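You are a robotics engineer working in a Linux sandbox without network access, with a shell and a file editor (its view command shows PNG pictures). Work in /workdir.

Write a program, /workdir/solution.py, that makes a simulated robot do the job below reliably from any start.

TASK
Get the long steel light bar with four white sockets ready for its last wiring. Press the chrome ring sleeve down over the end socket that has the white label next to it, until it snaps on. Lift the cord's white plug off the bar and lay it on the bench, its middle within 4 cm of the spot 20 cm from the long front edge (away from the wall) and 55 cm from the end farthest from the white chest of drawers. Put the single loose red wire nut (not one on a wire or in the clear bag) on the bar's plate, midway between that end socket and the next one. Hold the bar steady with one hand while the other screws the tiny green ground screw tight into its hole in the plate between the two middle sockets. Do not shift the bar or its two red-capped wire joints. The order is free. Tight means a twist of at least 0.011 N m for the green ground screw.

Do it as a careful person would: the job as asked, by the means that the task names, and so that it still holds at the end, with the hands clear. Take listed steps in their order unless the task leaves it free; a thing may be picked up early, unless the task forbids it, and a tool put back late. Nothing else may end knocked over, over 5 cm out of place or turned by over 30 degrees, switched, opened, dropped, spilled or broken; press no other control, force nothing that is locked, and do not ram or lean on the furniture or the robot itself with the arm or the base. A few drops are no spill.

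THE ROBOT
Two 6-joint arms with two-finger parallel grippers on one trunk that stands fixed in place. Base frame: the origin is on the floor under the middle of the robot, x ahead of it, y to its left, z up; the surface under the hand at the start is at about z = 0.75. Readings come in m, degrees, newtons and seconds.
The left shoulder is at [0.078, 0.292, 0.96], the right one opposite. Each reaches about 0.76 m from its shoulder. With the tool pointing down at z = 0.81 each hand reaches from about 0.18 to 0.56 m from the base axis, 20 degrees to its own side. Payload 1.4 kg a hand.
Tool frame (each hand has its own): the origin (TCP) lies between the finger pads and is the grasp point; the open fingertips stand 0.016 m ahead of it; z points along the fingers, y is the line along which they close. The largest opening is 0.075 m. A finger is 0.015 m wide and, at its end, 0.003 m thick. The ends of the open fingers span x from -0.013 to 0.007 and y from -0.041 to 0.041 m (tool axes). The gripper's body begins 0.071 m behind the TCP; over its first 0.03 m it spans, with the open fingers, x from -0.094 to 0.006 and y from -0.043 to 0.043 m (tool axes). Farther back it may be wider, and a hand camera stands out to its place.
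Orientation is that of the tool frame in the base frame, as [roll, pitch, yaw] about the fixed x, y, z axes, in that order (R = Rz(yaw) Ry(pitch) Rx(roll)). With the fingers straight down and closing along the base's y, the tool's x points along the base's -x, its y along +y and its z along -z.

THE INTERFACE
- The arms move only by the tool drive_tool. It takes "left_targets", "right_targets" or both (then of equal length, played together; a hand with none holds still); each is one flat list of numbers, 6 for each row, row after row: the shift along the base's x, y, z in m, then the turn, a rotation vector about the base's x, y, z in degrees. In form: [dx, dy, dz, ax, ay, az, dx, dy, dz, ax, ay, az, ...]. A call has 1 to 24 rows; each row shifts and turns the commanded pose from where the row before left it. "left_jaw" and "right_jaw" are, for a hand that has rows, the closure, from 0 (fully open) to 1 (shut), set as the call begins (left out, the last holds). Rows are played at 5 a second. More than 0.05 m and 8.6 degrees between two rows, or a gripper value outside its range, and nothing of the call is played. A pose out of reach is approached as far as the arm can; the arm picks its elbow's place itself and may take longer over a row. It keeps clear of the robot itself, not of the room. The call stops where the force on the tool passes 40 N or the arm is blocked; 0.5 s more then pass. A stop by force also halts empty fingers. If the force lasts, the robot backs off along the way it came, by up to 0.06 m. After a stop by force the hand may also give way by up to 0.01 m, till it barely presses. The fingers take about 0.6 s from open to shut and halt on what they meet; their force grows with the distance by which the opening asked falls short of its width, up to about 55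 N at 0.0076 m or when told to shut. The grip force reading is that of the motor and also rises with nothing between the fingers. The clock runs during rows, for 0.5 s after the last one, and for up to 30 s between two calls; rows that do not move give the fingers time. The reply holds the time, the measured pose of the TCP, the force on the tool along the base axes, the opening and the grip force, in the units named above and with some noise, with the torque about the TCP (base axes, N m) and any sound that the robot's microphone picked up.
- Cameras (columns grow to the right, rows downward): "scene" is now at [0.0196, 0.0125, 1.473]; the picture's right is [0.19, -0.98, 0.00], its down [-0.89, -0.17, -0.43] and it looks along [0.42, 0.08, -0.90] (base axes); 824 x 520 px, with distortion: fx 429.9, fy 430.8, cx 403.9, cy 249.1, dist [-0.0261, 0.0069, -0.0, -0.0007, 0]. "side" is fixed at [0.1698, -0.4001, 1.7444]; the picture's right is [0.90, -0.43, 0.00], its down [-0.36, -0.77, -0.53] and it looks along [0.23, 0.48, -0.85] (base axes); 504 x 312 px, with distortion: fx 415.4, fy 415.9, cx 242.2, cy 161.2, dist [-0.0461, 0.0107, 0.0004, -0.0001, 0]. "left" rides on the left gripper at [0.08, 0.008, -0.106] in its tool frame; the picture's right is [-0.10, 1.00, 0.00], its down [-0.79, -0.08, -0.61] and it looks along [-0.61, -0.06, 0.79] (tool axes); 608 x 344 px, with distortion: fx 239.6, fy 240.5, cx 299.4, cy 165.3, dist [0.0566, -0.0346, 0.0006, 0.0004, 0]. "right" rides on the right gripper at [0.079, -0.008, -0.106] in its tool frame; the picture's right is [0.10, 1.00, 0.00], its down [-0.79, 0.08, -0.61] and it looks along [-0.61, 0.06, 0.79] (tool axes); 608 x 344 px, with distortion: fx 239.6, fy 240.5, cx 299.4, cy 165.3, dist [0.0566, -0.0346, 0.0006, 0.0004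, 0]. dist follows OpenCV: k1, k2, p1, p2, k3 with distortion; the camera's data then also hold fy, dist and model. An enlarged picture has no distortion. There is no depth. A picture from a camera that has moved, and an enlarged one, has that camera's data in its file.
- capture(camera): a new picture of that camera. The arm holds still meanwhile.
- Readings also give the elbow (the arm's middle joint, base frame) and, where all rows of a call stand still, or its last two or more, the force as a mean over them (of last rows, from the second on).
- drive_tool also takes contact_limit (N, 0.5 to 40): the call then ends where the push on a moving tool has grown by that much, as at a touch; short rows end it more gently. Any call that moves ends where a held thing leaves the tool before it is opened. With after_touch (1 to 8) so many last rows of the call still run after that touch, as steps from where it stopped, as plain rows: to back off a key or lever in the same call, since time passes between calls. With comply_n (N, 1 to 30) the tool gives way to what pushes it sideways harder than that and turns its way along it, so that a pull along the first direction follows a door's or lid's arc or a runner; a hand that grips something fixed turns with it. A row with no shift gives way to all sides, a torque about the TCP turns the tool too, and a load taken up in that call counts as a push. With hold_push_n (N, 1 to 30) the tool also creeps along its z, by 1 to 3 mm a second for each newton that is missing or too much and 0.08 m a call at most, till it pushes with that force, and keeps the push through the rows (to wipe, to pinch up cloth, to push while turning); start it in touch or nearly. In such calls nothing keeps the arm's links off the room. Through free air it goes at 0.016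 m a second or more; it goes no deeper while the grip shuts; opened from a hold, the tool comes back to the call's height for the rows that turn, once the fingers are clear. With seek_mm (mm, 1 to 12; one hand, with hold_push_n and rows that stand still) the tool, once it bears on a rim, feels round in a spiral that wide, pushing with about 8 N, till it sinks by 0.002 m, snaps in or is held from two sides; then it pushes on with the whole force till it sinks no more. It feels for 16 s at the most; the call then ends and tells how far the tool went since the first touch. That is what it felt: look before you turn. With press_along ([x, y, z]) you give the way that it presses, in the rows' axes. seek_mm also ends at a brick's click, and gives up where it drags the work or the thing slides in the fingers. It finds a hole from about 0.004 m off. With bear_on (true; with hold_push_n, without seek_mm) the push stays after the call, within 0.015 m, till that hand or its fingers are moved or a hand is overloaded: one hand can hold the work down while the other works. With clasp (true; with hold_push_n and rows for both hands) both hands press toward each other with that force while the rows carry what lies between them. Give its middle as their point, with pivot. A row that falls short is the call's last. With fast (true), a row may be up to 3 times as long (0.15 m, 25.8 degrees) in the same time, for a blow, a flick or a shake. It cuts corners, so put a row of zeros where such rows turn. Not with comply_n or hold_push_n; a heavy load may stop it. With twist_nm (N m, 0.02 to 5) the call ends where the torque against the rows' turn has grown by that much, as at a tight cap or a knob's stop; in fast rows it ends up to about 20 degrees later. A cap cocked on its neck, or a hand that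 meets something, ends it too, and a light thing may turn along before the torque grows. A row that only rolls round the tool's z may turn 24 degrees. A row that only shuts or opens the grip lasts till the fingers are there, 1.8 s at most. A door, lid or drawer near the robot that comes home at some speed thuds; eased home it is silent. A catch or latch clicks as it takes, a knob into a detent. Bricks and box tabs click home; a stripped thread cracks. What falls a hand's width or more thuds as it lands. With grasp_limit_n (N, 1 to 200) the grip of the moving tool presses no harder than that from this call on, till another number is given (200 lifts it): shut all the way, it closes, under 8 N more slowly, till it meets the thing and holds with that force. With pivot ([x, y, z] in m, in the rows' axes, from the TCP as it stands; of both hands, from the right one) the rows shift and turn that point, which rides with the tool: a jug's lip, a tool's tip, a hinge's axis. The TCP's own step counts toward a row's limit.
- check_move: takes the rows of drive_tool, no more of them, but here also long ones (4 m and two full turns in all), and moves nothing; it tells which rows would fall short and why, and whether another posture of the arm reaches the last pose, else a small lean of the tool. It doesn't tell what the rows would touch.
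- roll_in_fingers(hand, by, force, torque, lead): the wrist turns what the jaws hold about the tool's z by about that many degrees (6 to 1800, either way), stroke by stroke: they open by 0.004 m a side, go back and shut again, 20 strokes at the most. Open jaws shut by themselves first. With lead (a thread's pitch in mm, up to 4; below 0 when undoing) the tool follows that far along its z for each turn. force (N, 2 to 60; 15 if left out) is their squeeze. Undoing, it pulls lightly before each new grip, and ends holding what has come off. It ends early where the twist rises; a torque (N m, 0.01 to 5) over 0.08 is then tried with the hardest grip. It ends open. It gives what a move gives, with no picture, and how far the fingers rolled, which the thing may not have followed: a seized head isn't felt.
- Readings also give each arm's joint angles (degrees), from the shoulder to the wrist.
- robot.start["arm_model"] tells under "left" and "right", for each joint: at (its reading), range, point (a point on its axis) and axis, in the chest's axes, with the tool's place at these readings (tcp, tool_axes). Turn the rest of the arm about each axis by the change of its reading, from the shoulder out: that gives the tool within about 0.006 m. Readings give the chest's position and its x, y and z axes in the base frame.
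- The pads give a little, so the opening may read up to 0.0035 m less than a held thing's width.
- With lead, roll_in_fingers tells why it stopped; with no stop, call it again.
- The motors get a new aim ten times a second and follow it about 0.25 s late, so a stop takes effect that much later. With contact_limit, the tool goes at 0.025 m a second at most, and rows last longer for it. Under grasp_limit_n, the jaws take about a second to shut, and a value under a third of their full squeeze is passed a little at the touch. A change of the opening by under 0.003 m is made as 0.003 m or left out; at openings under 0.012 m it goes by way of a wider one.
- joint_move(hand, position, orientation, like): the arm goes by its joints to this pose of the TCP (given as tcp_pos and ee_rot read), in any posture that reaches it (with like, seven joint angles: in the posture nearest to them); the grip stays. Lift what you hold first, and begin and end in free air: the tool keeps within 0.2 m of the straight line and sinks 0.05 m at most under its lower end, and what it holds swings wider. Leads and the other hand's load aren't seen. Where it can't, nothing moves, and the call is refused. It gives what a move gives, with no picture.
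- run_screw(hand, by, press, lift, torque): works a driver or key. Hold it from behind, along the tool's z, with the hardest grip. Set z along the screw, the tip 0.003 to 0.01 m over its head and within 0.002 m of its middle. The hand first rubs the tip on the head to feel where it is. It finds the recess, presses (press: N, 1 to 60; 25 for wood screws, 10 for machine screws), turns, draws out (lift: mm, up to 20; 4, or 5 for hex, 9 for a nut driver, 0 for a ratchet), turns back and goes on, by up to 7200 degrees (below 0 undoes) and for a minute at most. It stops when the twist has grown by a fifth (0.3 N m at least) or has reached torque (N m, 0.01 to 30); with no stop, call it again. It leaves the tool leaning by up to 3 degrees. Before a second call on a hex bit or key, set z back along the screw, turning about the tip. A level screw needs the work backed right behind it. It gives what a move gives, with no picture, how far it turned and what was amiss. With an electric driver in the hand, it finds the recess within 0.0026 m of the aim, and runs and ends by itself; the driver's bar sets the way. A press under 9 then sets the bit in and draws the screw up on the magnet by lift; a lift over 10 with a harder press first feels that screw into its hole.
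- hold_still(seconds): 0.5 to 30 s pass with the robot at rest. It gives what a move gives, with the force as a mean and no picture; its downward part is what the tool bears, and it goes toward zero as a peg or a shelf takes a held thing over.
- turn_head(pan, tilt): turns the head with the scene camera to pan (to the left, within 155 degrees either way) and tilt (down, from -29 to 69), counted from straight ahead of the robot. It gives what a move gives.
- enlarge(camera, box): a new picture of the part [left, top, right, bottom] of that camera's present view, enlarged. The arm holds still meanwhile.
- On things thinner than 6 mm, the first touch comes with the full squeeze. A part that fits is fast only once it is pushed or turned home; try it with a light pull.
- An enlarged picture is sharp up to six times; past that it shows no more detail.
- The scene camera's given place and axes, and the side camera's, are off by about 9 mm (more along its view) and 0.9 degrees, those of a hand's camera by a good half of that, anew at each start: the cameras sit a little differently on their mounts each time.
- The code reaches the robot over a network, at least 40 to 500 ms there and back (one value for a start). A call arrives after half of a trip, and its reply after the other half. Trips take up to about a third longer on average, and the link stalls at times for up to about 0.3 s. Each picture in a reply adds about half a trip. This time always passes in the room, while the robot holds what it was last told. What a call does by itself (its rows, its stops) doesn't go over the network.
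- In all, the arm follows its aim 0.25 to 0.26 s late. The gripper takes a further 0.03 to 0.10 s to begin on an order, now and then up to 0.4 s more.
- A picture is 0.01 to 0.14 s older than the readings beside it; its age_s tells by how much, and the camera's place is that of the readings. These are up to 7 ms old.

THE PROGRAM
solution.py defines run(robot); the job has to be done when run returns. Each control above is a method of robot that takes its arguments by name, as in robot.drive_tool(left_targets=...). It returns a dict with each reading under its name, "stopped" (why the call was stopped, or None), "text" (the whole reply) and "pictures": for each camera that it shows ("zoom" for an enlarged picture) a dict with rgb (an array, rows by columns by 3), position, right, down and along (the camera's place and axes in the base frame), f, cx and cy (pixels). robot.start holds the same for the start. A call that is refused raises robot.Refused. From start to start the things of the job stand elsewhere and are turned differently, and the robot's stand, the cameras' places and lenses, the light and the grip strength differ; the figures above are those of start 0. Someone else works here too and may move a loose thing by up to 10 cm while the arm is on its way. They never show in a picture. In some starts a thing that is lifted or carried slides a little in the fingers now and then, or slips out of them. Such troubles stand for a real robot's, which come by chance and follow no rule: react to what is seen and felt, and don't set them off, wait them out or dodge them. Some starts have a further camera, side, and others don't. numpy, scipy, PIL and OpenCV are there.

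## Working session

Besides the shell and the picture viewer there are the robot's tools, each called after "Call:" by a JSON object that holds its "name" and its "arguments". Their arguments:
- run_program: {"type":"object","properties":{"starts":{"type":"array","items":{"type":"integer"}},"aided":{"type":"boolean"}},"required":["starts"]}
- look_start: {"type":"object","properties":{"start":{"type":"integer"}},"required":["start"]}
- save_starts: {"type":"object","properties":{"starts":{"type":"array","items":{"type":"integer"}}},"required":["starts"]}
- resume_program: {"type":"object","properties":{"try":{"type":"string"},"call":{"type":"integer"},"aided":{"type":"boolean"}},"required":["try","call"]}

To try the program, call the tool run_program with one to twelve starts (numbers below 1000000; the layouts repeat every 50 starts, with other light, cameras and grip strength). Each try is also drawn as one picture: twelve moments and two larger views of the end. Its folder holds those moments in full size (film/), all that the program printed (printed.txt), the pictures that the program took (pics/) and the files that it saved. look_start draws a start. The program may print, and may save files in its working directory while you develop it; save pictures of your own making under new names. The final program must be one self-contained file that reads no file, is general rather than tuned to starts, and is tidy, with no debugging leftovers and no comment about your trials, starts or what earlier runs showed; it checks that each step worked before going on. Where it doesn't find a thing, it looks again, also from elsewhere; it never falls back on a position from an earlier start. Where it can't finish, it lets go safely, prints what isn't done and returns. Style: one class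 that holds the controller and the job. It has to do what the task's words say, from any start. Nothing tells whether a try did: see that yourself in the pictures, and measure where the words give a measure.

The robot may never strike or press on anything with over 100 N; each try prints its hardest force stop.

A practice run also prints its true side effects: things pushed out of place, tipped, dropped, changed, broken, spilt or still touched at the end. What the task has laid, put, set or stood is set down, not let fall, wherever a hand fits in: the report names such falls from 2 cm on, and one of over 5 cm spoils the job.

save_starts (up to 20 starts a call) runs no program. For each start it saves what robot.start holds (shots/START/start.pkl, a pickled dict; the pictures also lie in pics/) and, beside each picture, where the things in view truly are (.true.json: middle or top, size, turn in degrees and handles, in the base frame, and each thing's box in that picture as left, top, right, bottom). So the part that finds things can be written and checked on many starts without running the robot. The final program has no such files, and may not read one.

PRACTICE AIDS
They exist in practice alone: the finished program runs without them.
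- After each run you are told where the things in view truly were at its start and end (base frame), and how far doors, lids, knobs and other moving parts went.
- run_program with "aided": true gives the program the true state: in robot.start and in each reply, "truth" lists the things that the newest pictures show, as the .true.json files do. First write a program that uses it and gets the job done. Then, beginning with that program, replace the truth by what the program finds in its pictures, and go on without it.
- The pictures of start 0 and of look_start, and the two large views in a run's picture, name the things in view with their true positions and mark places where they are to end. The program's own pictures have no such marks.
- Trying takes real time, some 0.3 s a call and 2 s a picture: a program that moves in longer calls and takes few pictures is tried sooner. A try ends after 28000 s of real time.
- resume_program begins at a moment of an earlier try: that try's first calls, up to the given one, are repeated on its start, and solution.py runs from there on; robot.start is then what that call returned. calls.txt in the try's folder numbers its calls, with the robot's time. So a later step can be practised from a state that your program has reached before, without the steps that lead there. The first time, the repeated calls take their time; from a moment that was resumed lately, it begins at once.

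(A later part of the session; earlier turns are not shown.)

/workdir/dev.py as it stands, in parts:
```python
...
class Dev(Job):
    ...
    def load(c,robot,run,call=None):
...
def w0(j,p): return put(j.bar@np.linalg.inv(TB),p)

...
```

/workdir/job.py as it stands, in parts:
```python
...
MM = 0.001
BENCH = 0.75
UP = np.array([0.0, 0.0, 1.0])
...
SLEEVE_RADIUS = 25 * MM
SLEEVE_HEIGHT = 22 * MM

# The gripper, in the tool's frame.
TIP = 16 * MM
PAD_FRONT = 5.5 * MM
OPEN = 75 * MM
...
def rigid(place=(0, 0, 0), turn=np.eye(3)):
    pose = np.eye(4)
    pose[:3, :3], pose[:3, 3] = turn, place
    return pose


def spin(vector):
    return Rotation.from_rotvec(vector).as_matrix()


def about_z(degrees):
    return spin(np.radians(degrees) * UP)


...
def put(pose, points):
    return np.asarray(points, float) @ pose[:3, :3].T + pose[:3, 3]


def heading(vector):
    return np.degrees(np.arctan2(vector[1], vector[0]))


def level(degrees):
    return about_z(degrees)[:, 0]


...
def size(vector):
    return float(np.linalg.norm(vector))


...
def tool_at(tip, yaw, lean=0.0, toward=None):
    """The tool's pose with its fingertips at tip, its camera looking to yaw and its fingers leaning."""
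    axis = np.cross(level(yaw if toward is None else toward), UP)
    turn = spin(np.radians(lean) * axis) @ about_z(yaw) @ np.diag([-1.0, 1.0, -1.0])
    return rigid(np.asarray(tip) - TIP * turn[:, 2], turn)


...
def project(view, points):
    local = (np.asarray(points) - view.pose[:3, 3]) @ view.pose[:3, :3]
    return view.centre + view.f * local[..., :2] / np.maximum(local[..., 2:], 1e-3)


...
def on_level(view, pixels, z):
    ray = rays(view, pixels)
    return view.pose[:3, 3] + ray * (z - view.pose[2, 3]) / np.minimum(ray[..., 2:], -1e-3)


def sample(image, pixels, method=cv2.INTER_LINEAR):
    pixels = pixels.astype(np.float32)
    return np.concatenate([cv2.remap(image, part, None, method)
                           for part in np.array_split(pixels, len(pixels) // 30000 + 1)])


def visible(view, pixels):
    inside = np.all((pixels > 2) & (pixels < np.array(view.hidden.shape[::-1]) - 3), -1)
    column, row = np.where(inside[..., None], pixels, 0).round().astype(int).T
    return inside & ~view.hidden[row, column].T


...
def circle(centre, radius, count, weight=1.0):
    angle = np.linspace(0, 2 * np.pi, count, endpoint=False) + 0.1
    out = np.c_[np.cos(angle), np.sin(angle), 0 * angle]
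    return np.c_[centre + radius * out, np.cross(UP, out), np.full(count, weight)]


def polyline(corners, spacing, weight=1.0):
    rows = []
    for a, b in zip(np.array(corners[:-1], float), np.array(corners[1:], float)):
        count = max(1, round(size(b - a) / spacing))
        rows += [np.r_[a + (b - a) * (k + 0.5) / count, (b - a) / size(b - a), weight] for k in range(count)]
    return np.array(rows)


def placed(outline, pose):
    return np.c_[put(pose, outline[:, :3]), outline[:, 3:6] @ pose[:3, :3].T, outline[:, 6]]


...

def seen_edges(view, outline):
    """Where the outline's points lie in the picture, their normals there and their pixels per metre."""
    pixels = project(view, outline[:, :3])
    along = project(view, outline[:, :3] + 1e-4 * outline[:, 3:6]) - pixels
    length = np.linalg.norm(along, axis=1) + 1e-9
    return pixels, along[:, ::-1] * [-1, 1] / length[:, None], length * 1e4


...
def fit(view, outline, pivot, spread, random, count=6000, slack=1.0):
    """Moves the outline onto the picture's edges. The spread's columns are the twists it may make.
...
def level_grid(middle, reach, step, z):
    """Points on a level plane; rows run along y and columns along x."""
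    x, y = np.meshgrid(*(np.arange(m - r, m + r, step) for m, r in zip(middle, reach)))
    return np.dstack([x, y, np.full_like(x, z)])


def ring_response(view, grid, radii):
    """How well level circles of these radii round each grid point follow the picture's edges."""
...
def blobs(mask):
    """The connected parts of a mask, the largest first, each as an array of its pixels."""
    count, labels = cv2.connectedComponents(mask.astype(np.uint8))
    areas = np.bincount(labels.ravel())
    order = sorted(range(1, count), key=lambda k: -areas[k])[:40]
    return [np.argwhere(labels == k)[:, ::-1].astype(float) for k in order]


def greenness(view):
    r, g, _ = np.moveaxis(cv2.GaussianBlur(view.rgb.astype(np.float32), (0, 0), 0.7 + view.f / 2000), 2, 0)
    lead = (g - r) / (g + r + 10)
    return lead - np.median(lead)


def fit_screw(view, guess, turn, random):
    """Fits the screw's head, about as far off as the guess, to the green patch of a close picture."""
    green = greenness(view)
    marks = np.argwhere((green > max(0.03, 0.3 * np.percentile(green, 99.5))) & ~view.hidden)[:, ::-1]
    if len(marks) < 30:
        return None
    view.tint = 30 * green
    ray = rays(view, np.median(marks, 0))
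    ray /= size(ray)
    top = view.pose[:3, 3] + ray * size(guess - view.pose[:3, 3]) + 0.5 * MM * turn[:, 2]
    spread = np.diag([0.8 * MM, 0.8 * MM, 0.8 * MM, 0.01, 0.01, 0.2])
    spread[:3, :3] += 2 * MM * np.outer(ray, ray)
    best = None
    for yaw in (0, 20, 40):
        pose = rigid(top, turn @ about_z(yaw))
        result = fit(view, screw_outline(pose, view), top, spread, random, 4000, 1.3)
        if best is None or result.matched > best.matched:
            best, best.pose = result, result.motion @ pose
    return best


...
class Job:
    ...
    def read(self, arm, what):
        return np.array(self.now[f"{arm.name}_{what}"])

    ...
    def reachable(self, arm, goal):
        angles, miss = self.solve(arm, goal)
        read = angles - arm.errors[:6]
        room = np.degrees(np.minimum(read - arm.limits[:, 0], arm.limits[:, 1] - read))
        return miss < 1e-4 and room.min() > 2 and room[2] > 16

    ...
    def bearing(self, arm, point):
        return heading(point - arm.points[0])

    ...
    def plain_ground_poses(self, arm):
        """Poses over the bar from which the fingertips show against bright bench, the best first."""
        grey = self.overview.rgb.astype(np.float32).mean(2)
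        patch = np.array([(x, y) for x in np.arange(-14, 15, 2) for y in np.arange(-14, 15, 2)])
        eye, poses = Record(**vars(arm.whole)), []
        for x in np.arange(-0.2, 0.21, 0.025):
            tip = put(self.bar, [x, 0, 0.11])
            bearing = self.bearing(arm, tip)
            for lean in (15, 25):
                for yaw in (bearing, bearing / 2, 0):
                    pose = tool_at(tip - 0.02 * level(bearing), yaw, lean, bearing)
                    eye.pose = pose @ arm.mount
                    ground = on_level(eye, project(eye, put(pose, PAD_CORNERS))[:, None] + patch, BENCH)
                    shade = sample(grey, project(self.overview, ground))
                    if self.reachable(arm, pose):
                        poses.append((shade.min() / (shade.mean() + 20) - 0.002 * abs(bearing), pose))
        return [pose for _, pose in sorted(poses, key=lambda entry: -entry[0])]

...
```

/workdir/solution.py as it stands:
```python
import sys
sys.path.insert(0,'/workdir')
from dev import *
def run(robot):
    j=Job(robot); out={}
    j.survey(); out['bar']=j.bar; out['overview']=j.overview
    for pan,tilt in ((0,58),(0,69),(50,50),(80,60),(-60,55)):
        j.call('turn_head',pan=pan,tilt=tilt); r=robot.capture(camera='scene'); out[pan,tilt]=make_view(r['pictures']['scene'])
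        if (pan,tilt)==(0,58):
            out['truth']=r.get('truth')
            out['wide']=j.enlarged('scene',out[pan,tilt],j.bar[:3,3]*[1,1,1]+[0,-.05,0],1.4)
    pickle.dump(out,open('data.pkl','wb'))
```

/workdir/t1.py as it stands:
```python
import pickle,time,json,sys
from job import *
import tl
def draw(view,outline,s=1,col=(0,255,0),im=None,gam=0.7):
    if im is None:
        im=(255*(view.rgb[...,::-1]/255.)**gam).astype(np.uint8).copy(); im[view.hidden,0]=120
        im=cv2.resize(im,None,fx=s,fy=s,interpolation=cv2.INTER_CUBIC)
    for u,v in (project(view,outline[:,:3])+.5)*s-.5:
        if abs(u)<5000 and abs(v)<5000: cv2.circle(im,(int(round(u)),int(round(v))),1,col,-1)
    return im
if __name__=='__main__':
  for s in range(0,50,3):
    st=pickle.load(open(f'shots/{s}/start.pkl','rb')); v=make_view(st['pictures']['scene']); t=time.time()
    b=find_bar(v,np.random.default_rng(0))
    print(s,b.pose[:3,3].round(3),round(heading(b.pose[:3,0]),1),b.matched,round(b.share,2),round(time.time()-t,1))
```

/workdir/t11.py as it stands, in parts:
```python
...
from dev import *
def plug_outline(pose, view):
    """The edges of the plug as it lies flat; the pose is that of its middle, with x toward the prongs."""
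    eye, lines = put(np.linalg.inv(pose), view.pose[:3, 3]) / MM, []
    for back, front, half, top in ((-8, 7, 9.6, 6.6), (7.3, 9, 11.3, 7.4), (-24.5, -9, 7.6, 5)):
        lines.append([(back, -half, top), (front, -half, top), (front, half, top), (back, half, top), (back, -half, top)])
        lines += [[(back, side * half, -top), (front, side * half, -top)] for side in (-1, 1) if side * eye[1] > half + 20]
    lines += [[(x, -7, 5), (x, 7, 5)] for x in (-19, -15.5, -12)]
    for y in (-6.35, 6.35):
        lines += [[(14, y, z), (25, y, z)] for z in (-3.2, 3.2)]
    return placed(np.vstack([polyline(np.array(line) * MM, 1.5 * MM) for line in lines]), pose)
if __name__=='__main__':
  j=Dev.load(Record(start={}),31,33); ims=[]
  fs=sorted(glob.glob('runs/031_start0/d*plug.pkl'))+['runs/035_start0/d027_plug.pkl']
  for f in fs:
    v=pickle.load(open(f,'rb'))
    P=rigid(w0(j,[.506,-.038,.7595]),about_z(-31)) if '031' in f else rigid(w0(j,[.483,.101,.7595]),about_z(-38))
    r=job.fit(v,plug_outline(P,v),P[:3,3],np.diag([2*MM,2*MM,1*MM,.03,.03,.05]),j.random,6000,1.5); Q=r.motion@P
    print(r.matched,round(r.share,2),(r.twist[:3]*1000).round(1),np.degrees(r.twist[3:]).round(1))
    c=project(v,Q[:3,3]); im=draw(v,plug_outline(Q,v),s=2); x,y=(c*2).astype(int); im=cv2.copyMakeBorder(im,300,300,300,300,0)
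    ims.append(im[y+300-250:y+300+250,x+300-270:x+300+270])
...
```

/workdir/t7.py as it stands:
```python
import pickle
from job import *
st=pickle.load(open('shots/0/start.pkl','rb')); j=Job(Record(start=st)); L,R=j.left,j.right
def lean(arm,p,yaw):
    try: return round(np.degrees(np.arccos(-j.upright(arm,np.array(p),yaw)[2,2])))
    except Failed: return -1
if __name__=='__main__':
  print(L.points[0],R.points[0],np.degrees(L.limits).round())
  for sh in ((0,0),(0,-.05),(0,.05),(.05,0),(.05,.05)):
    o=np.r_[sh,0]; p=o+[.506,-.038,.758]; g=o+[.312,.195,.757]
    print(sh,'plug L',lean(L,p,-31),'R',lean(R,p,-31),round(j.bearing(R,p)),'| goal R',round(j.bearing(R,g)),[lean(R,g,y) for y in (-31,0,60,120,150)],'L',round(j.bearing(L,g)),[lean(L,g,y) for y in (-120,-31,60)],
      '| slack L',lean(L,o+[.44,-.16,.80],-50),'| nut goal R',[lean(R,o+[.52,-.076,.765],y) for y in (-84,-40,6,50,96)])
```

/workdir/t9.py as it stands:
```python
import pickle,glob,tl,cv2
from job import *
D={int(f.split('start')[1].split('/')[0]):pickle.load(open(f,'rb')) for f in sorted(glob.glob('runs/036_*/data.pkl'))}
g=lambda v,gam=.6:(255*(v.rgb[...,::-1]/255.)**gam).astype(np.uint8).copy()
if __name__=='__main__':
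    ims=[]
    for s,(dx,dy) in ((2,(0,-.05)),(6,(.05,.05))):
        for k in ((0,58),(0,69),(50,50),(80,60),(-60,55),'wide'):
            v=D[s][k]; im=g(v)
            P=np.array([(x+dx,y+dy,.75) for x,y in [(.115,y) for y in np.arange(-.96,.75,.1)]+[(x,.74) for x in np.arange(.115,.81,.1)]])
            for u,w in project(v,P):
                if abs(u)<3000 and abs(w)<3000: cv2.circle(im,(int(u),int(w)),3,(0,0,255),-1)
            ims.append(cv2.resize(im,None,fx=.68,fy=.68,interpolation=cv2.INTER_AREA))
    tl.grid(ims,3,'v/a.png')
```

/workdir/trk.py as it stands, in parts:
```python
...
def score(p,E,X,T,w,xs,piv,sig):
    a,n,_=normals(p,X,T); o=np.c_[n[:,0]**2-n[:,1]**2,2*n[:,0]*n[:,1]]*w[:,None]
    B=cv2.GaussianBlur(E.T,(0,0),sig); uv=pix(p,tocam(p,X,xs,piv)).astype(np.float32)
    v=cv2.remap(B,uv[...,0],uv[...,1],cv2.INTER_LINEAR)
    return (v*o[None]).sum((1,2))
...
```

View /workdir/v/a.png

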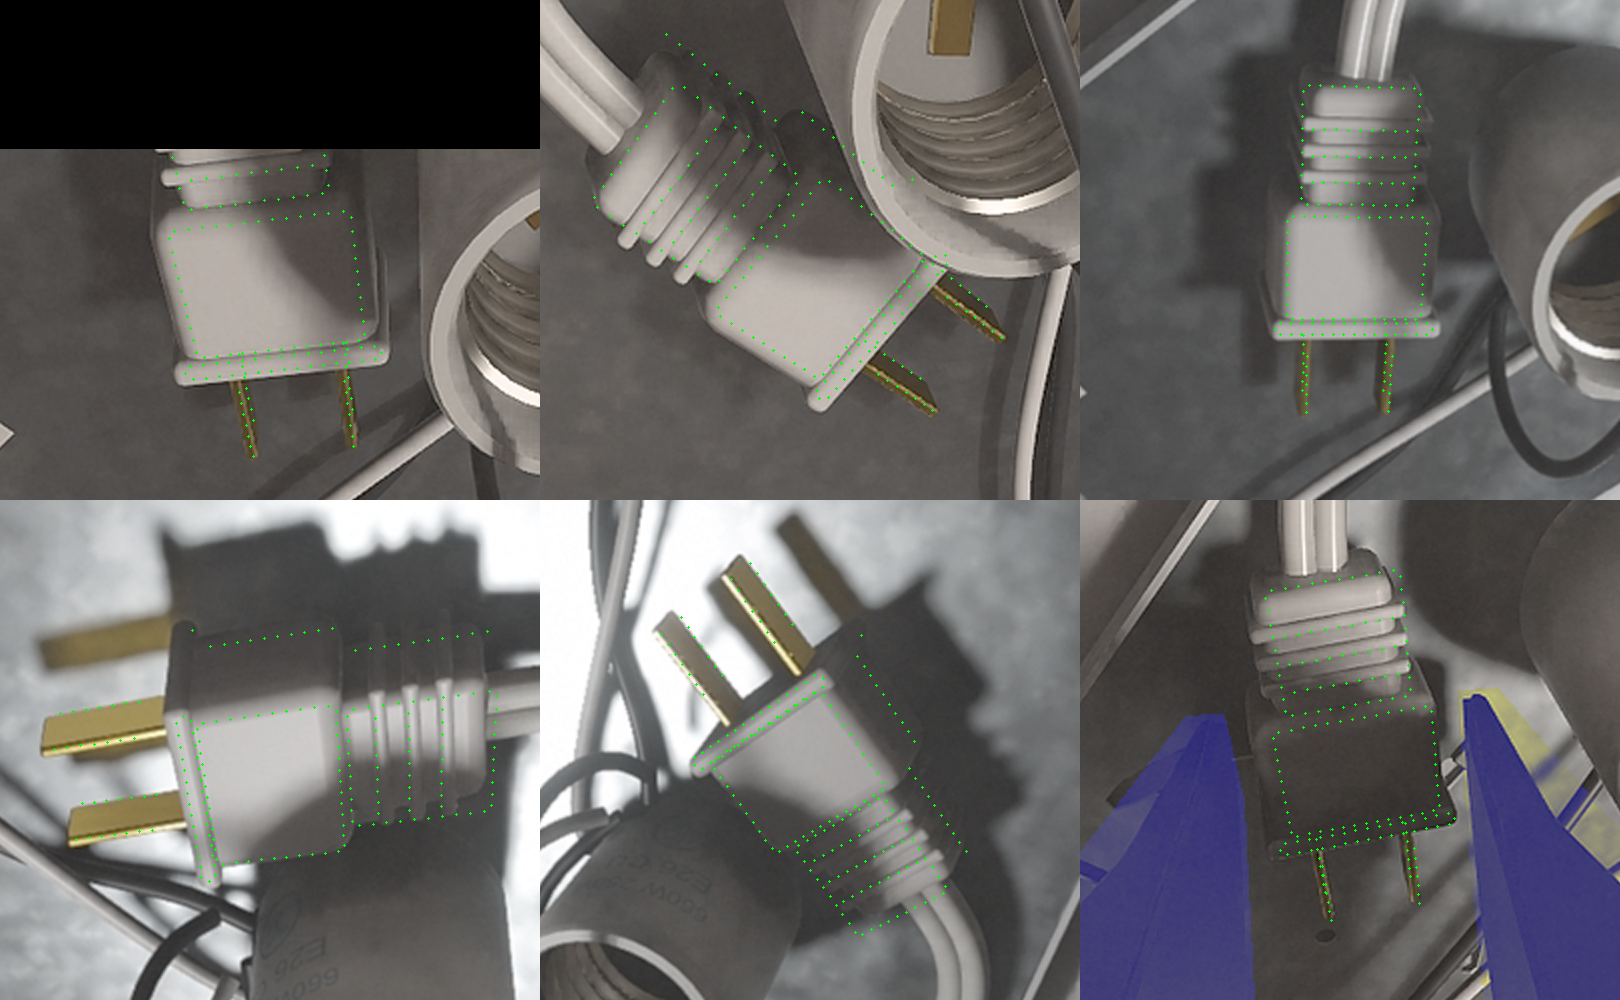

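```bash
cd /workdir; cp job.py job_v1.py; python3 - <<'E'
s=open('job.py').read()
s=s.replace('''def seen_edges(view, outline):''','''def plug_outline(pose, view):
    """The edges of the plug as it lies flat; the pose is that of its middle, with x toward the prongs."""
    eye, lines = put(np.linalg.inv(pose), view.pose[:3, 3]) / MM, []
    for back, front, half, top in ((-7.8, 7, 10.3, 6.3), (7, 9, 11.4, 7.2), (-24, -8.5, 7.8, 4.8)):
        lines.append([(back, half, top), (front, half, top), (front, -half, top), (back, -half, top)])
    lines.append([(-24, -7.8, 4.8), (-24, 7.8, 4.8)])
    lines += [[(x, -8.5, 5.6), (x, 8.5, 5.6)] for x in (-18.5, -15.2, -11.9)]
    prongs = [[(13, y, z), (24.5, y, z)] for y in (-6.35, 6.35) for z in (-3.2, 3.2) if z > 0 or abs(eye[1]) > 25]
    return placed(np.vstack([polyline(np.array(line) * MM, 1.5 * MM, 1 + (line in prongs))
                             for line in lines + prongs]), pose)


def nut_hull(pose, view):
    """The pixels round the wire nut; the pose is that of its middle, with z toward its closed end."""
    rims = [circle(z * NUT_HEIGHT / 2 * UP, radius, 16)[:, :3] for z, radius in ((-1, NUT_RADIUS), (1, 4.6 * MM))]
    return cv2.convexHull(project(view, put(pose, np.vstack(rims))).astype(np.float32))[:, 0]


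def seen_edges(view, outline):''')
s=s.replace('''SLEEVE_HEIGHT = 22 * MM
''','''SLEEVE_HEIGHT = 22 * MM
NUT_RADIUS = 7 * MM
NUT_HEIGHT = 24 * MM
PLUG_MIDDLE = 8.5 * MM
''')
a=s.index('def greenness'); b=s.index('def fit_screw')
s=s[:a]+'''def tint(view, colour):
    """How far each pixel leans to red, yellow or green, beyond the picture's own cast."""
    r, g, b = np.moveaxis(cv2.GaussianBlur(view.rgb.astype(np.float32), (0, 0), 0.7 + view.f / 2000), 2, 0)
    more, less = {"red": (r, g), "yellow": (g, b), "green": (g, r)}[colour]
    lead = (more - less) / (more + less + 10)
    return (lead - np.median(lead)) * ~view.hidden


def flattened(view, image, grid):
    """The image as it falls on a level grid; zero where the camera doesn't see."""
    pixels = project(view, grid)
    return sample(image, pixels) * visible(view, pixels)


def peaks(score, count, apart):
    """The indices of the highest points of a map that lie some way apart."""
    tops = np.argwhere(score >= cv2.dilate(score, np.ones((2 * apart + 1,) * 2)))
    return [tuple(top) for top in tops[np.argsort(-score[tuple(tops.T)])[:count]]]


def best_fit(view, outline_of, poses, spread, random, count, slack):
    """Fits a thing's outline from each of these poses and gives the fit that matches most."""
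    best = None
    for pose in poses:
        result = fit(view, outline_of(pose, view), pose[:3, 3], spread, random, count, slack)
        if best is None or result.matched > best.matched:
            best, best.pose = result, result.motion @ pose
    return best


def find_sleeve(view, near, reach, random):
    """The sleeve's pose on the bench, or None."""
    grid = level_grid(near, (reach + 0.04,) * 2, 1.5 * MM, BENCH + SLEEVE_HEIGHT)
    rings = ring_response(view, grid, [SLEEVE_RADIUS - 0.4 * MM])
    poses = [rigid(grid[top] - SLEEVE_HEIGHT * UP) for top in peaks(rings, 3, 10)]
    best = best_fit(view, sleeve_outline, poses, np.diag([2, 2, 2, 10, 10, 0]) * MM, random, 2000, 1.5)
    return best


def find_plug(view, near, reach, random):
    """The pose of the plug, found by its two brass prongs, or None."""
    yellow = tint(view, "yellow")
    grid = level_grid(near, (reach + 0.03,) * 2, MM, BENCH + PLUG_MIDDLE + 1.5 * MM)
    flat = flattened(view, np.clip(yellow, -0.02, 0.15), grid).astype(np.float32)
    offsets, yaws, scores = np.dstack(np.meshgrid(*[np.arange(-26.0, 27)] * 2)), np.arange(0, 360, 10), []
    for yaw in yaws:
        x, y = np.moveaxis(offsets @ about_z(yaw)[:2, :2], 2, 0)
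        strips = [np.exp(-((y - at) / 1.5) ** 2) * (abs(x - 18) < 7) for at in (-6.35, 6.35, 0)]
        one, other, gap, body = (cv2.filter2D(flat, -1, strip / strip.sum())
                                 for strip in strips + [(abs(x + 2) < 8) & (abs(y) < 9)])
        scores.append(np.minimum(one, other) - 0.5 * gap - 0.5 * abs(body))
    scores = np.array(scores)
    poses = []
    for top in peaks(scores.max(0), 3, 8):
        yaw, middle = yaws[scores[(slice(None), *top)].argmax()], grid[top] - 1.5 * MM * UP
        poses += [rigid(middle, about_z(yaw)), rigid(middle + 35 * MM * level(yaw), about_z(yaw + 180))]
    view.tint = 10 * yellow
    best = best_fit(view, plug_outline, poses, np.diag([3, 3, 1, 40, 40, 130]) * MM, random, 3000, 1.5)
    best.score = scores.max()
    return best


def find_nuts(view):
    """The poses of the red things that have a wire nut's size and shape, upright or lying, the likeliest first."""
    red, found = tint(view, "red"), []
    for patch in blobs(red > 0.2):
        left, top = np.maximum(patch.min(0).astype(int) - 20, 0)
        mask = np.zeros((np.ptp(patch, axis=0).astype(int) + 41)[::-1], np.uint8)
        cv2.fillConvexPoly(mask, cv2.convexHull((patch - [left, top]).astype(np.int32)), 1)
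        aim = np.argwhere(mask).mean(0)[::-1] + [left, top]
        lying = [about_z(yaw) @ spin([0, np.radians(95), 0]) for yaw in range(0, 360, 15)]
        options = []
        for turn, z in [(np.eye(3), NUT_HEIGHT / 2)] + [(turn, NUT_RADIUS - MM) for turn in lying]:
            pose = rigid(on_level(view, aim, BENCH + z), turn)
            moments = cv2.moments(nut_hull(pose, view))
            shift = aim - np.array([moments["m10"], moments["m01"]]) / max(moments["m00"], 1e-6)
            pose = rigid(on_level(view, aim + shift, BENCH + z), turn)
            model = cv2.fillConvexPoly(0 * mask, (16 * (nut_hull(pose, view) - [left, top])).astype(np.int32), 1, 8, 4)
            options.append(Record(pose=pose, upright=z > NUT_RADIUS, share=(model & mask).sum() / (model | mask).sum()))
        found.append(max(options, key=lambda option: option.share + 0.04 * option.upright))
    return sorted((nut for nut in found if nut.share > 0.5), key=lambda nut: -nut.share)


def find_screw(view, near, reach):
    """The place of the top of the green screw, from the greenest speck of its size, or None."""
    green, best = tint(view, "green"), None
    blue = view.rgb[..., 2] > 1.15 * view.rgb[..., 1]
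    for patch in blobs((green > 0.08) & ~blue):
        place = on_level(view, patch.mean(0), BENCH + 4.5 * MM)
        across = np.sqrt(len(patch)) * size(place - view.pose[:3, 3]) / view.f
        strength = sample(green, patch[None]).max()
        if 3 * MM < across < 13 * MM and size((place - near)[:2]) < reach and (best is None or strength > best[0]):
            best = strength, place + 1.5 * MM * UP, across
    return best


'''+s[b:]
s=s.replace('green = greenness(view)','green = tint(view, "green")')
open('job.py','w').write(s)
E
cat > t12.py <<'E'
from t9 import *
import time
np.set_printoptions(precision=1,suppress=True)
rnd=np.random.default_rng(0)
TB=rigid([0.50675,0.0695,0.75],about_z(-84.2))
for s in D:
    v=D[s]['overview']; bar=D[s]['bar']; c=bar[:3,3]; B=lambda p:put(np.linalg.inv(bar),p)*1000
    t=time.time(); r=find_sleeve(v,c,.45,rnd); print(s,'sleeve',B(r.pose[:3,3]),r.matched,round(r.share,2),round(time.time()-t,1))
    t=time.time(); r=find_plug(v,c,.25,rnd); print('  plug',B(r.pose[:3,3]),round(heading(r.pose[:3,0])),r.matched,round(r.share,2),round(r.score,3),round(time.time()-t,1)); del v.tint
    t=time.time(); print('  nuts',[(B(n.pose[:3,3]),n.upright,round(n.share,2)) for n in find_nuts(v)],round(time.time()-t,1))
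    r=find_screw(v,c,.5); print('  screw',round(r[0],2),B(r[1]),round(r[2]*1000,1))
print([put(np.linalg.inv(TB),p)*1000 for p in ([.57,-.25,.75],[.506,-.038,.76],[.57,.22,.756])])
from dev import Dev,w0
j=Dev.load(Record(start={}),31,33)
for f in sorted(glob.glob('runs/031_start0/d*plug.pkl'))+['runs/035_start0/d027_plug.pkl']:
    v=pickle.load(open(f,'rb')); t=time.time(); r=find_plug(v,w0(j,[.5,.03,.75]),.1,rnd); print(put(np.linalg.inv(j.bar),r.pose[:3,3])*1000,round(heading(r.pose[:3,0])),r.matched,round(r.share,2),round(r.score,3),round(time.time()-t,1))
E
python3 t12.py 2>&1 | sed 's/np.float64//g; s/array//g; s/np.float32//g'
```

```text
1 sleeve [325.   31.2  -1.6] 173 0.86 0.6
  plug [106.5 -10.3   8.6] -29 71 0.46 0.054 3.5
  nuts [(([ 16., -90.,   6.]), False, (0.85)), (([ -6. , -77.6,   6. ]), False, (0.81)), (([ 172.9, -148.8,   12. ]), True, (0.8)), (([-128.1,  274.4,    6. ]), False, (0.68))] 0.0
  screw 0.22 [-142.8   77.2    6. ] 7.1
2 sleeve [324.6  30.2  -0.5] 172 0.86 0.5
  plug [106.6 -10.6   8.5] -31 83 0.53 0.052 2.9
  nuts [(([ 16.2, -90.3,   6. ]), False, (0.84)), (([ -5.9, -77.6,   6. ]), False, (0.83)), (([ 199.2, -182.8,   12. ]), True, (0.8)), (([-127.4,  267.4,   12. ]), True, (0.66))] 0.0
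  screw 0.24 [-142.9   77.3    6. ] 7.6
3 sleeve [324.6  30.9  -1.2] 169 0.84 0.5
  plug [106.7 -10.1   8.4] -29 76 0.49 0.052 2.8
  nuts [(([ 165.5, -165.8,   12. ]), True, (0.86)), (([ 16. , -90.5,   6. ]), False, (0.84)), (([ -6. , -77.4,   6. ]), False, (0.79)), (([-128.4,  273.8,    6. ]), False, (0.68))] 0.0
  screw 0.23 [-142.9   77.5    6. ] 7.3
4 sleeve [324.8  30.1  -0.7] 155 0.78 0.5
  plug [106.5 -10.    8.6] -31 83 0.53 0.052 2.8
  nuts [(([ 176.7, -172.4,   12. ]), True, (0.88)), (([ 15.7, -90.1,   6. ]), False, (0.85)), (([ -5.9, -77.5,   6. ]), False, (0.82)), (([-127.9,  274.8,    6. ]), False, (0.66))] 0.0
  screw 0.21 [-142.8   77.1    6. ] 6.7
5 sleeve [324.6  30.5  -0.8] 173 0.86 0.5
  plug [106.7 -10.1   8.5] -30 82 0.53 0.052 2.9
  nuts [(([ 169.9, -229.3,   12. ]), True, (0.89)), (([ 15.8, -90.3,   6. ]), False, (0.83)), (([ -6. , -77.7,   6. ]), False, (0.8)), (([-128.4,  274.7,    6. ]), False, (0.67))] 0.1
  screw 0.22 [-142.9   77.5    6. ] 6.5
6 sleeve [324.6  30.6  -1. ] 163 0.82 0.7
  plug [106.5 -10.1   8.5] -29 84 0.54 0.07 3.0
  nuts [(([ 15.5, -90.3,   6. ]), False, (0.84)), (([ 127.1, -195.2,   12. ]), True, (0.83)), (([ -6. , -77.7,   6. ]), False, (0.81)), (([-128.6,  274.9,    6. ]), False, (0.72))] 0.1
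  screw 0.22 [-142.7   77.1    6. ] 6.6
[([324.3,  30.6,   0. ]), ([106.9, -11.6,  10. ]), ([-143.3,   78.1,    6. ])]
[106.2788 -10.1289   9.036 ] -31 65 0.61 0.08 1.5
[107.7941 -11.0908   8.9153] -32 71 0.46 0.103 1.5
[106.2906 -10.97     9.0132] -30 91 0.58 0.09 1.6
[105.5547 -13.0605  10.7453] -30 86 0.55 0.145 1.7
[105.5783 -12.5393   9.7422] -30 88 0.56 0.075 1.9
[-34.7833 -19.0867   9.8009] -38 75 0.54 0.062 2.0
```

```bash
cd /workdir
for r in 017 022 023 026 029 030; do echo "## $r"; tail -n +4 runs/${r}_start0/solution.py; done
```

```text
## 017
def run(robot):
    j=Dev.load(robot,'/workdir/runs/013_start0/state.pkl'); L=j.left; R=j.right
    s=w0(j,[0.57,0.22,0.756]); yaw=j.bearing(L,s)+90
    j.swing(L,j.upright(L,s+[-.02,0,0.06],yaw,15),width=0.018); j.locate(L)
    # right hand takes the flange
    f=put(j.bar,[0.185,-0.0522,PLATE]); ry=heading(j.bar[:3,0])
    j.swing(R,j.upright(R,f+[0,0,.09],ry),width=0.016); j.locate(R)
    j.move(R,j.upright(R,f+[0,0,.02],ry),step=.01); j.locate(R)
    j.settle(R,j.upright(R,f+[0,0,.011],ry),1*MM,2*MM); j.locate(R)
    j.settle(R,j.upright(R,f+[0,0,.003],ry),1*MM,1.5*MM); j.locate(R); j.show(R)
    print(j.set_jaws(R,0,grasp_limit_n=25)); j.show(R)
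    r=j.play(R,np.zeros((10,6)),hold_push_n=8,bear_on=True); j.show(R); print(brief(r)); j.locate(R); j.show(R)
    j.snap(j.look(R,j.tip(R),4),'hold')
    j.mark('held')
    j.move(L,j.upright(L,s+[0,0,0.016],yaw),step=0.01); j.locate(L)
    j.settle(L,j.upright(L,s+[0,0,0.005],yaw),2*MM,2*MM)
    for k in range(4):
        P=j.measure_screw(L,s); s=P[:3,3]; want=s-3.2*MM*UP
        print('rel',(j.tip(L)-want)*1000)
        if k and abs((j.tip(L)-want)[2])<.001: break
        j.settle(L,j.upright(L,want,yaw),1.3*MM,.7*MM)
    j.inhand=put(np.linalg.inv(j.pose(L)),s)*[1,0,1]; print('in hand',j.inhand)
    print(j.set_jaws(L,0,grasp_limit_n=30)); j.show(L)
    j.move(L,j.upright(L,s+[-.02,0,0.06],yaw,15),step=0.008); j.show(L); print(tscrew(j))
    j.snap(j.look(L,j.tip(L),9),'inhand',pts=put(j.pose(L),j.inhand))
    h=put(j.bar,GROUND_HOLE)
    j.swing(L,j.upright(L,h+[0,0,.06],30)); j.locate(L)
    j.move(L,j.upright(L,h+[0,0,.02],30),step=.01); j.locate(L); j.show(L); print(tscrew(j))
    j.snap(j.look(L,j.tip(L),6),'inhand',bar_outline(j.bar,L.whole),pts=put(j.pose(L),j.inhand))
    j.mark('over hole')
## 022
def run(robot):
    j=Dev.load(robot,18,65); L=j.left; R=j.right
    h=put(j.bar,GROUND_HOLE)
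    end=j.inhand+6*MM*UP   # shank tip in tool frame
    def rel(): return (put(j.pose(L),end)-h)
    for k in range(26):
        e=rel(); d=np.r_[np.clip(-0.5*e[:2],-.5*MM,.5*MM),-.5*MM if size(e[:2])<.7*MM or e[2]<.3*MM else 0,0,0,0]
        r=j.play(L,[d/4]*4+[np.zeros(6)]*2)
        print(k,j.calls,(d[:3]*1000).round(1),(rel()*1000).round(1),r['left_mean force'],j.pose(L)[:2,2].round(3))
        if k%4==3:
            j.locate(L); print('    ',(rel()*1000).round(1),tscrew(j))
            j.snap(j.look(L,j.tip(L),6),'on',bar_outline(j.bar,L.whole),pts=put(j.pose(L),j.inhand))
    j.mark('on')
## 023
def run(robot):
    j=Dev.load(robot,22,79); L=j.left; R=j.right
    h=put(j.bar,GROUND_HOLE)
    end=j.inhand+6*MM*UP   # shank tip in tool frame
    def rel(): return (put(j.pose(L),end)-h)
    def rep(r,tag=''):
        print(tag,j.calls,(rel()*1000).round(1),'yaw',round(heading(-j.pose(L)[:3,0]),1),r.get('left_mean force'),r['left_wrist_torque'],j.pose(L)[:2,2].round(3),r['left_width'],r['stopped'],tscrew(j))
    r=j.play(L,[[0,0,-.0005,0,0,0]]*8+[np.zeros(6)]*2); rep(r)
    for k in range(8):
        P=j.pose(L); G=motion(np.r_[0,0,0,0,0,np.radians(-10)],put(P,end))@P
        r=j.move(L,G,step=.006,rest=2); rep(r,k)
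    j.locate(L); rep(r)
    j.snap(j.look(L,j.tip(L),6),'on',bar_outline(j.bar,L.whole),pts=put(j.pose(L),j.inhand))
    j.mark('turned')
    for k in range(5):
        r=j.play(L,[[0,0,.001,0,0,0]]*4+[np.zeros(6)]*2); rep(r,'pull')
## 026
def run(robot):
    j=Dev.load(robot,23,94); L=j.left; R=j.right
    h=put(j.bar,GROUND_HOLE); b=heading(j.bar[:3,0])
    def yaw(): return heading(-j.pose(L)[:3,0])
    def e_(): return '(%.1f %.1f %.1f)'%tuple((j.tip(L)-h)*1000)
    def turn(to,**k):
        P=j.pose(L); y=yaw(); n=int(abs(to-y)/12)+1
        return j.move(L,*[motion(np.r_[0,0,0,0,0,np.radians(to-y)*(i+1)/n],put(P,TIP*UP))@P for i in range(n)],step=.02,rest=2,**k)
    def lower(floor,tol):
        for i in range(30):
            e=j.tip(L)-h
            if e[2]<floor: break
            d=np.r_[np.clip(-0.5*e[:2],-MM,MM),-MM if size(e[:2])<tol+0.3*(e[2]-floor) else 0,0,0,0]
            j.play(L,[d/4]*4+[np.zeros(6)])
        return i
    import io,contextlib
    for k in range(22):
        c=j.calls; s=f'{k} c{c} '
        j.set_jaws(L,.018); s+='open'+e_()
        j.play(L,[[0,0,.002,0,0,0]]*5); s+=' up'+e_()
        goal=j.upright(L,h+7*MM*UP,b+108); y=yaw()
        j.move(L,*[j.upright(L,h+7*MM*UP,y+(b+108-y)*(i+1)/5) for i in range(5)],step=.02); s+=' back'+e_()
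        with contextlib.redirect_stdout(io.StringIO()): v=j.locate(L)
        s+=' loc'+e_()
        i=lower(2*MM,1*MM); s+=f' low{i}'+e_()
        r=j.play(L,np.zeros((6,6)),0,grasp_limit_n=15); s+=' shut'+e_()+f" {r['left_width']} {r['left_grasp_force']}"
        if r['left_width']<.005: print(s); break
        r=turn(b+46,twist_nm=0.04); t=tscrew(j)
        print(s,'turn'+e_(),round(yaw()),r['left_width'],'Fz',r['left_ft_force'][2],'STOP' if r['stopped'] else '',t and (t[0][0],t[0][1]),'crack' in r['text'])
## 029
def run(robot):
    j=Dev.load(robot,'/workdir/runs/013_start0/state.pkl'); L=j.left; R=j.right
    j.park(L)
    S=rigid(w0(j,[0.57,-0.25,0.75])); s=S[:3,3]; yaw=j.bearing(R,s); lean=8
    def meas(S,tilt=10):
        v=j.look(R,S[:3,3]+.01*UP,2.2)
        r=fit(v,sleeve_outline(S,v),S[:3,3]+.01*UP,np.diag([4,4,3,tilt,tilt,1])*MM,j.random,slack=1.5); r.pose=r.motion@S
        j.debug(v,'sleeve',sleeve_outline(r.pose,v),r); return r.pose
    j.swing(R,j.upright(R,s+[0,0,.06],yaw,lean),width=OPEN); j.locate(R); S=meas(S); s=S[:3,3]
    j.move(R,j.upright(R,s+[0,0,.018],yaw,lean),step=.01); S=meas(S); s=S[:3,3]
    j.settle(R,j.upright(R,s+[0,0,.007],yaw,lean),1.5*MM,2*MM)
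    j.play(R,np.zeros((6,6)),0,grasp_limit_n=25); j.show(R)
    held=np.linalg.inv(j.pose(R))@S
    j.move(R,j.upright(R,s+[0,0,.075],yaw,lean),step=.01)
    held2=np.linalg.inv(j.pose(R))@meas(j.pose(R)@held,50); print('held',difference(held2,held)); held=held2
    top=put(j.bar,[SOCKETS[3],0,SOCKET_TOP])
    def goal(z): return rigid(top+z*UP)@np.linalg.inv(held)
    def rel(): P=j.pose(R)@held; return ((P[:3,3]-top)*1000).round(1),P[:2,2].round(3)
    j.move(R,goal(.02)); j.locate(R); print(rel())
    j.settle(R,goal(.008),1*MM,3*MM); j.locate(R); print(rel())
    j.mark('over socket')
    log=[]; cmd=j.angles(R)-R.errors[:6]
    for k in range(22):
        e=difference(goal(0),j.pose(R)); d=np.r_[np.clip(.5*e[:2],-MM,MM),-2*MM,0,0,0]
        r=j.play(R,[d/4]*4+[np.zeros(6)]*2); print(k,j.calls,*rel(),r['right_mean force'],r['right_width'],brief(r).split('|')[1:] or '')
        if r['right_mean force'][2]>3: break
    j.locate(R); print(rel()); meas(j.pose(R)@held,50)
    j.mark('touch')
## 030
def run(robot):
    j=Dev.load(robot,29,56); L=j.left; R=j.right
    q0=j.angles(R)-R.errors[:6]; J=forward(R,q0)[1]; K=np.array([80,80,80,40,10,10.]); t0=j.tip(R); P0=j.pose(R)
    cmd=q0.copy(); log=[]
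    def push(F):
        nonlocal cmd
        new=q0+J.T@np.array([0,0,-F,0,0,0])/K
        d=difference(forward(R,new)[0],forward(R,cmd)[0]); cmd=new
        r=j.play(R,[d/6]*6+[np.zeros(6)]*3)
        q=j.angles(R)-R.errors[:6]; tau=J.T@np.r_[r['right_mean force'],r['right_wrist_torque']]
        print(F,(difference(j.pose(R),P0)*[1e3,1e3,1e3,57,57,57]).round(1),r['right_mean force'],'lag',np.degrees(cmd-q).round(1)[1:4],tau.round(1)[1:4],brief(r).split('|')[1:] or '')
    for F in (4,8,12,16,20,24,12,0,-4,-8,-12,-3): push(F)
    print(j.set_jaws(R,OPEN))
    j.move(R,rigid([0,0,.07])@j.pose(R),step=.01); j.locate(R)
```

```bash
cd /workdir; python3 - <<'E'
import json,glob,pickle
from job import *
np.set_printoptions(precision=3,suppress=True)
seen={}
for f in glob.glob('runs/0[0-3]*_start0/pics/*.true.json')+glob.glob('shots/[013]/pics/*.true.json'):
    d=json.load(open(f))
    for k in d:
        if isinstance(d[k],list):
            for t in d[k]:
                if isinstance(t,dict) and 'lamp ' in t.get('name','')+' ': seen[t['name']]={k:v for k,v in t.items() if k!='box'}
for t in seen.values(): print(t)
import t7
j,L,R=t7.j,t7.L,t7.R
print(L.points, L.home[:3,3])
def least(arm,items):
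    for l in range(0,40):
        if all(j.reachable(arm,tool_at(np.array(p),y,l)) for p,y in items): return l
for sh in ((0,0),(0,-.05),(0,.05),(.05,0),(.05,.05)):
    o=np.r_[sh,0]; h=o+[.492,.0915,.752]; s=o+[.57,.22,.753]; sl=o+[.57,-.25,.757]; so=o+[.529,-.147,.80]; ng=o+[.519,-.075,.765]
    print(sh,'stroke',least(L,[(h+z*UP,y) for y in (24,-7,-38) for z in (0,.012)]),'screw',[t7.lean(L,s,j.bearing(L,s)+d) for d in (0,90,105,-90,-105)],
      'sleeve',least(R,[(sl,j.bearing(R,sl)),(sl+.05*UP,j.bearing(R,sl)),(so,j.bearing(R,so))]),'nut',least(R,[(ng+.02*UP,j.bearing(R,ng))]),
      'cord',t7.lean(L,o+[.468,.104,.77],-84),'plug',t7.lean(L,o+[.483,.09,.78],-39),'hold',t7.lean(R,o+[.474,-.12,.76],-84))
E
```

```text
[[0.06  0.3   0.919]
 [0.078 0.291 0.96 ]
 [0.186 0.241 1.196]
 [0.413 0.135 1.171]
 [0.449 0.119 1.097]
 [0.413 0.135 1.062]] [0.369 0.135 0.931]
(0, 0) stroke 0 screw [6, 0, 0, 0, 0] sleeve 8 nut 6 cord 0 plug 0 hold 0
(0, -0.05) stroke 4 screw [9, 0, 0, 0, 0] sleeve 7 nut 2 cord 0 plug 3 hold 0
(0, 0.05) stroke 0 screw [5, 0, 0, 0, 0] sleeve 9 nut 12 cord 0 plug 0 hold 0
(0.05, 0) stroke 9 screw [17, 8, 5, 8, 5] sleeve 18 nut 16 cord 0 plug 7 hold 0
(0.05, 0.05) stroke 5 screw [16, 7, 4, 7, 4] sleeve 20 nut 21 cord 0 plug 3 hold 0
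```

```bash
cd /workdir; python3 -c "
import tl,glob,cv2,pickle
fs=sorted(glob.glob('runs/017_start0/d*inhand.pkl'))+sorted(glob.glob('runs/017_start0/d*screw.pkl'))[-1:]+sorted(glob.glob('runs/022_start0/d*_on.pkl'))[:5:2]
import numpy as np
tl.grid([(255*(pickle.load(open(f,'rb')).rgb[...,::-1]/255.)**.6).astype(np.uint8) for f in fs],3,'v/a.png',[f[-20:] for f in fs])"
```

```text
(no output)
```

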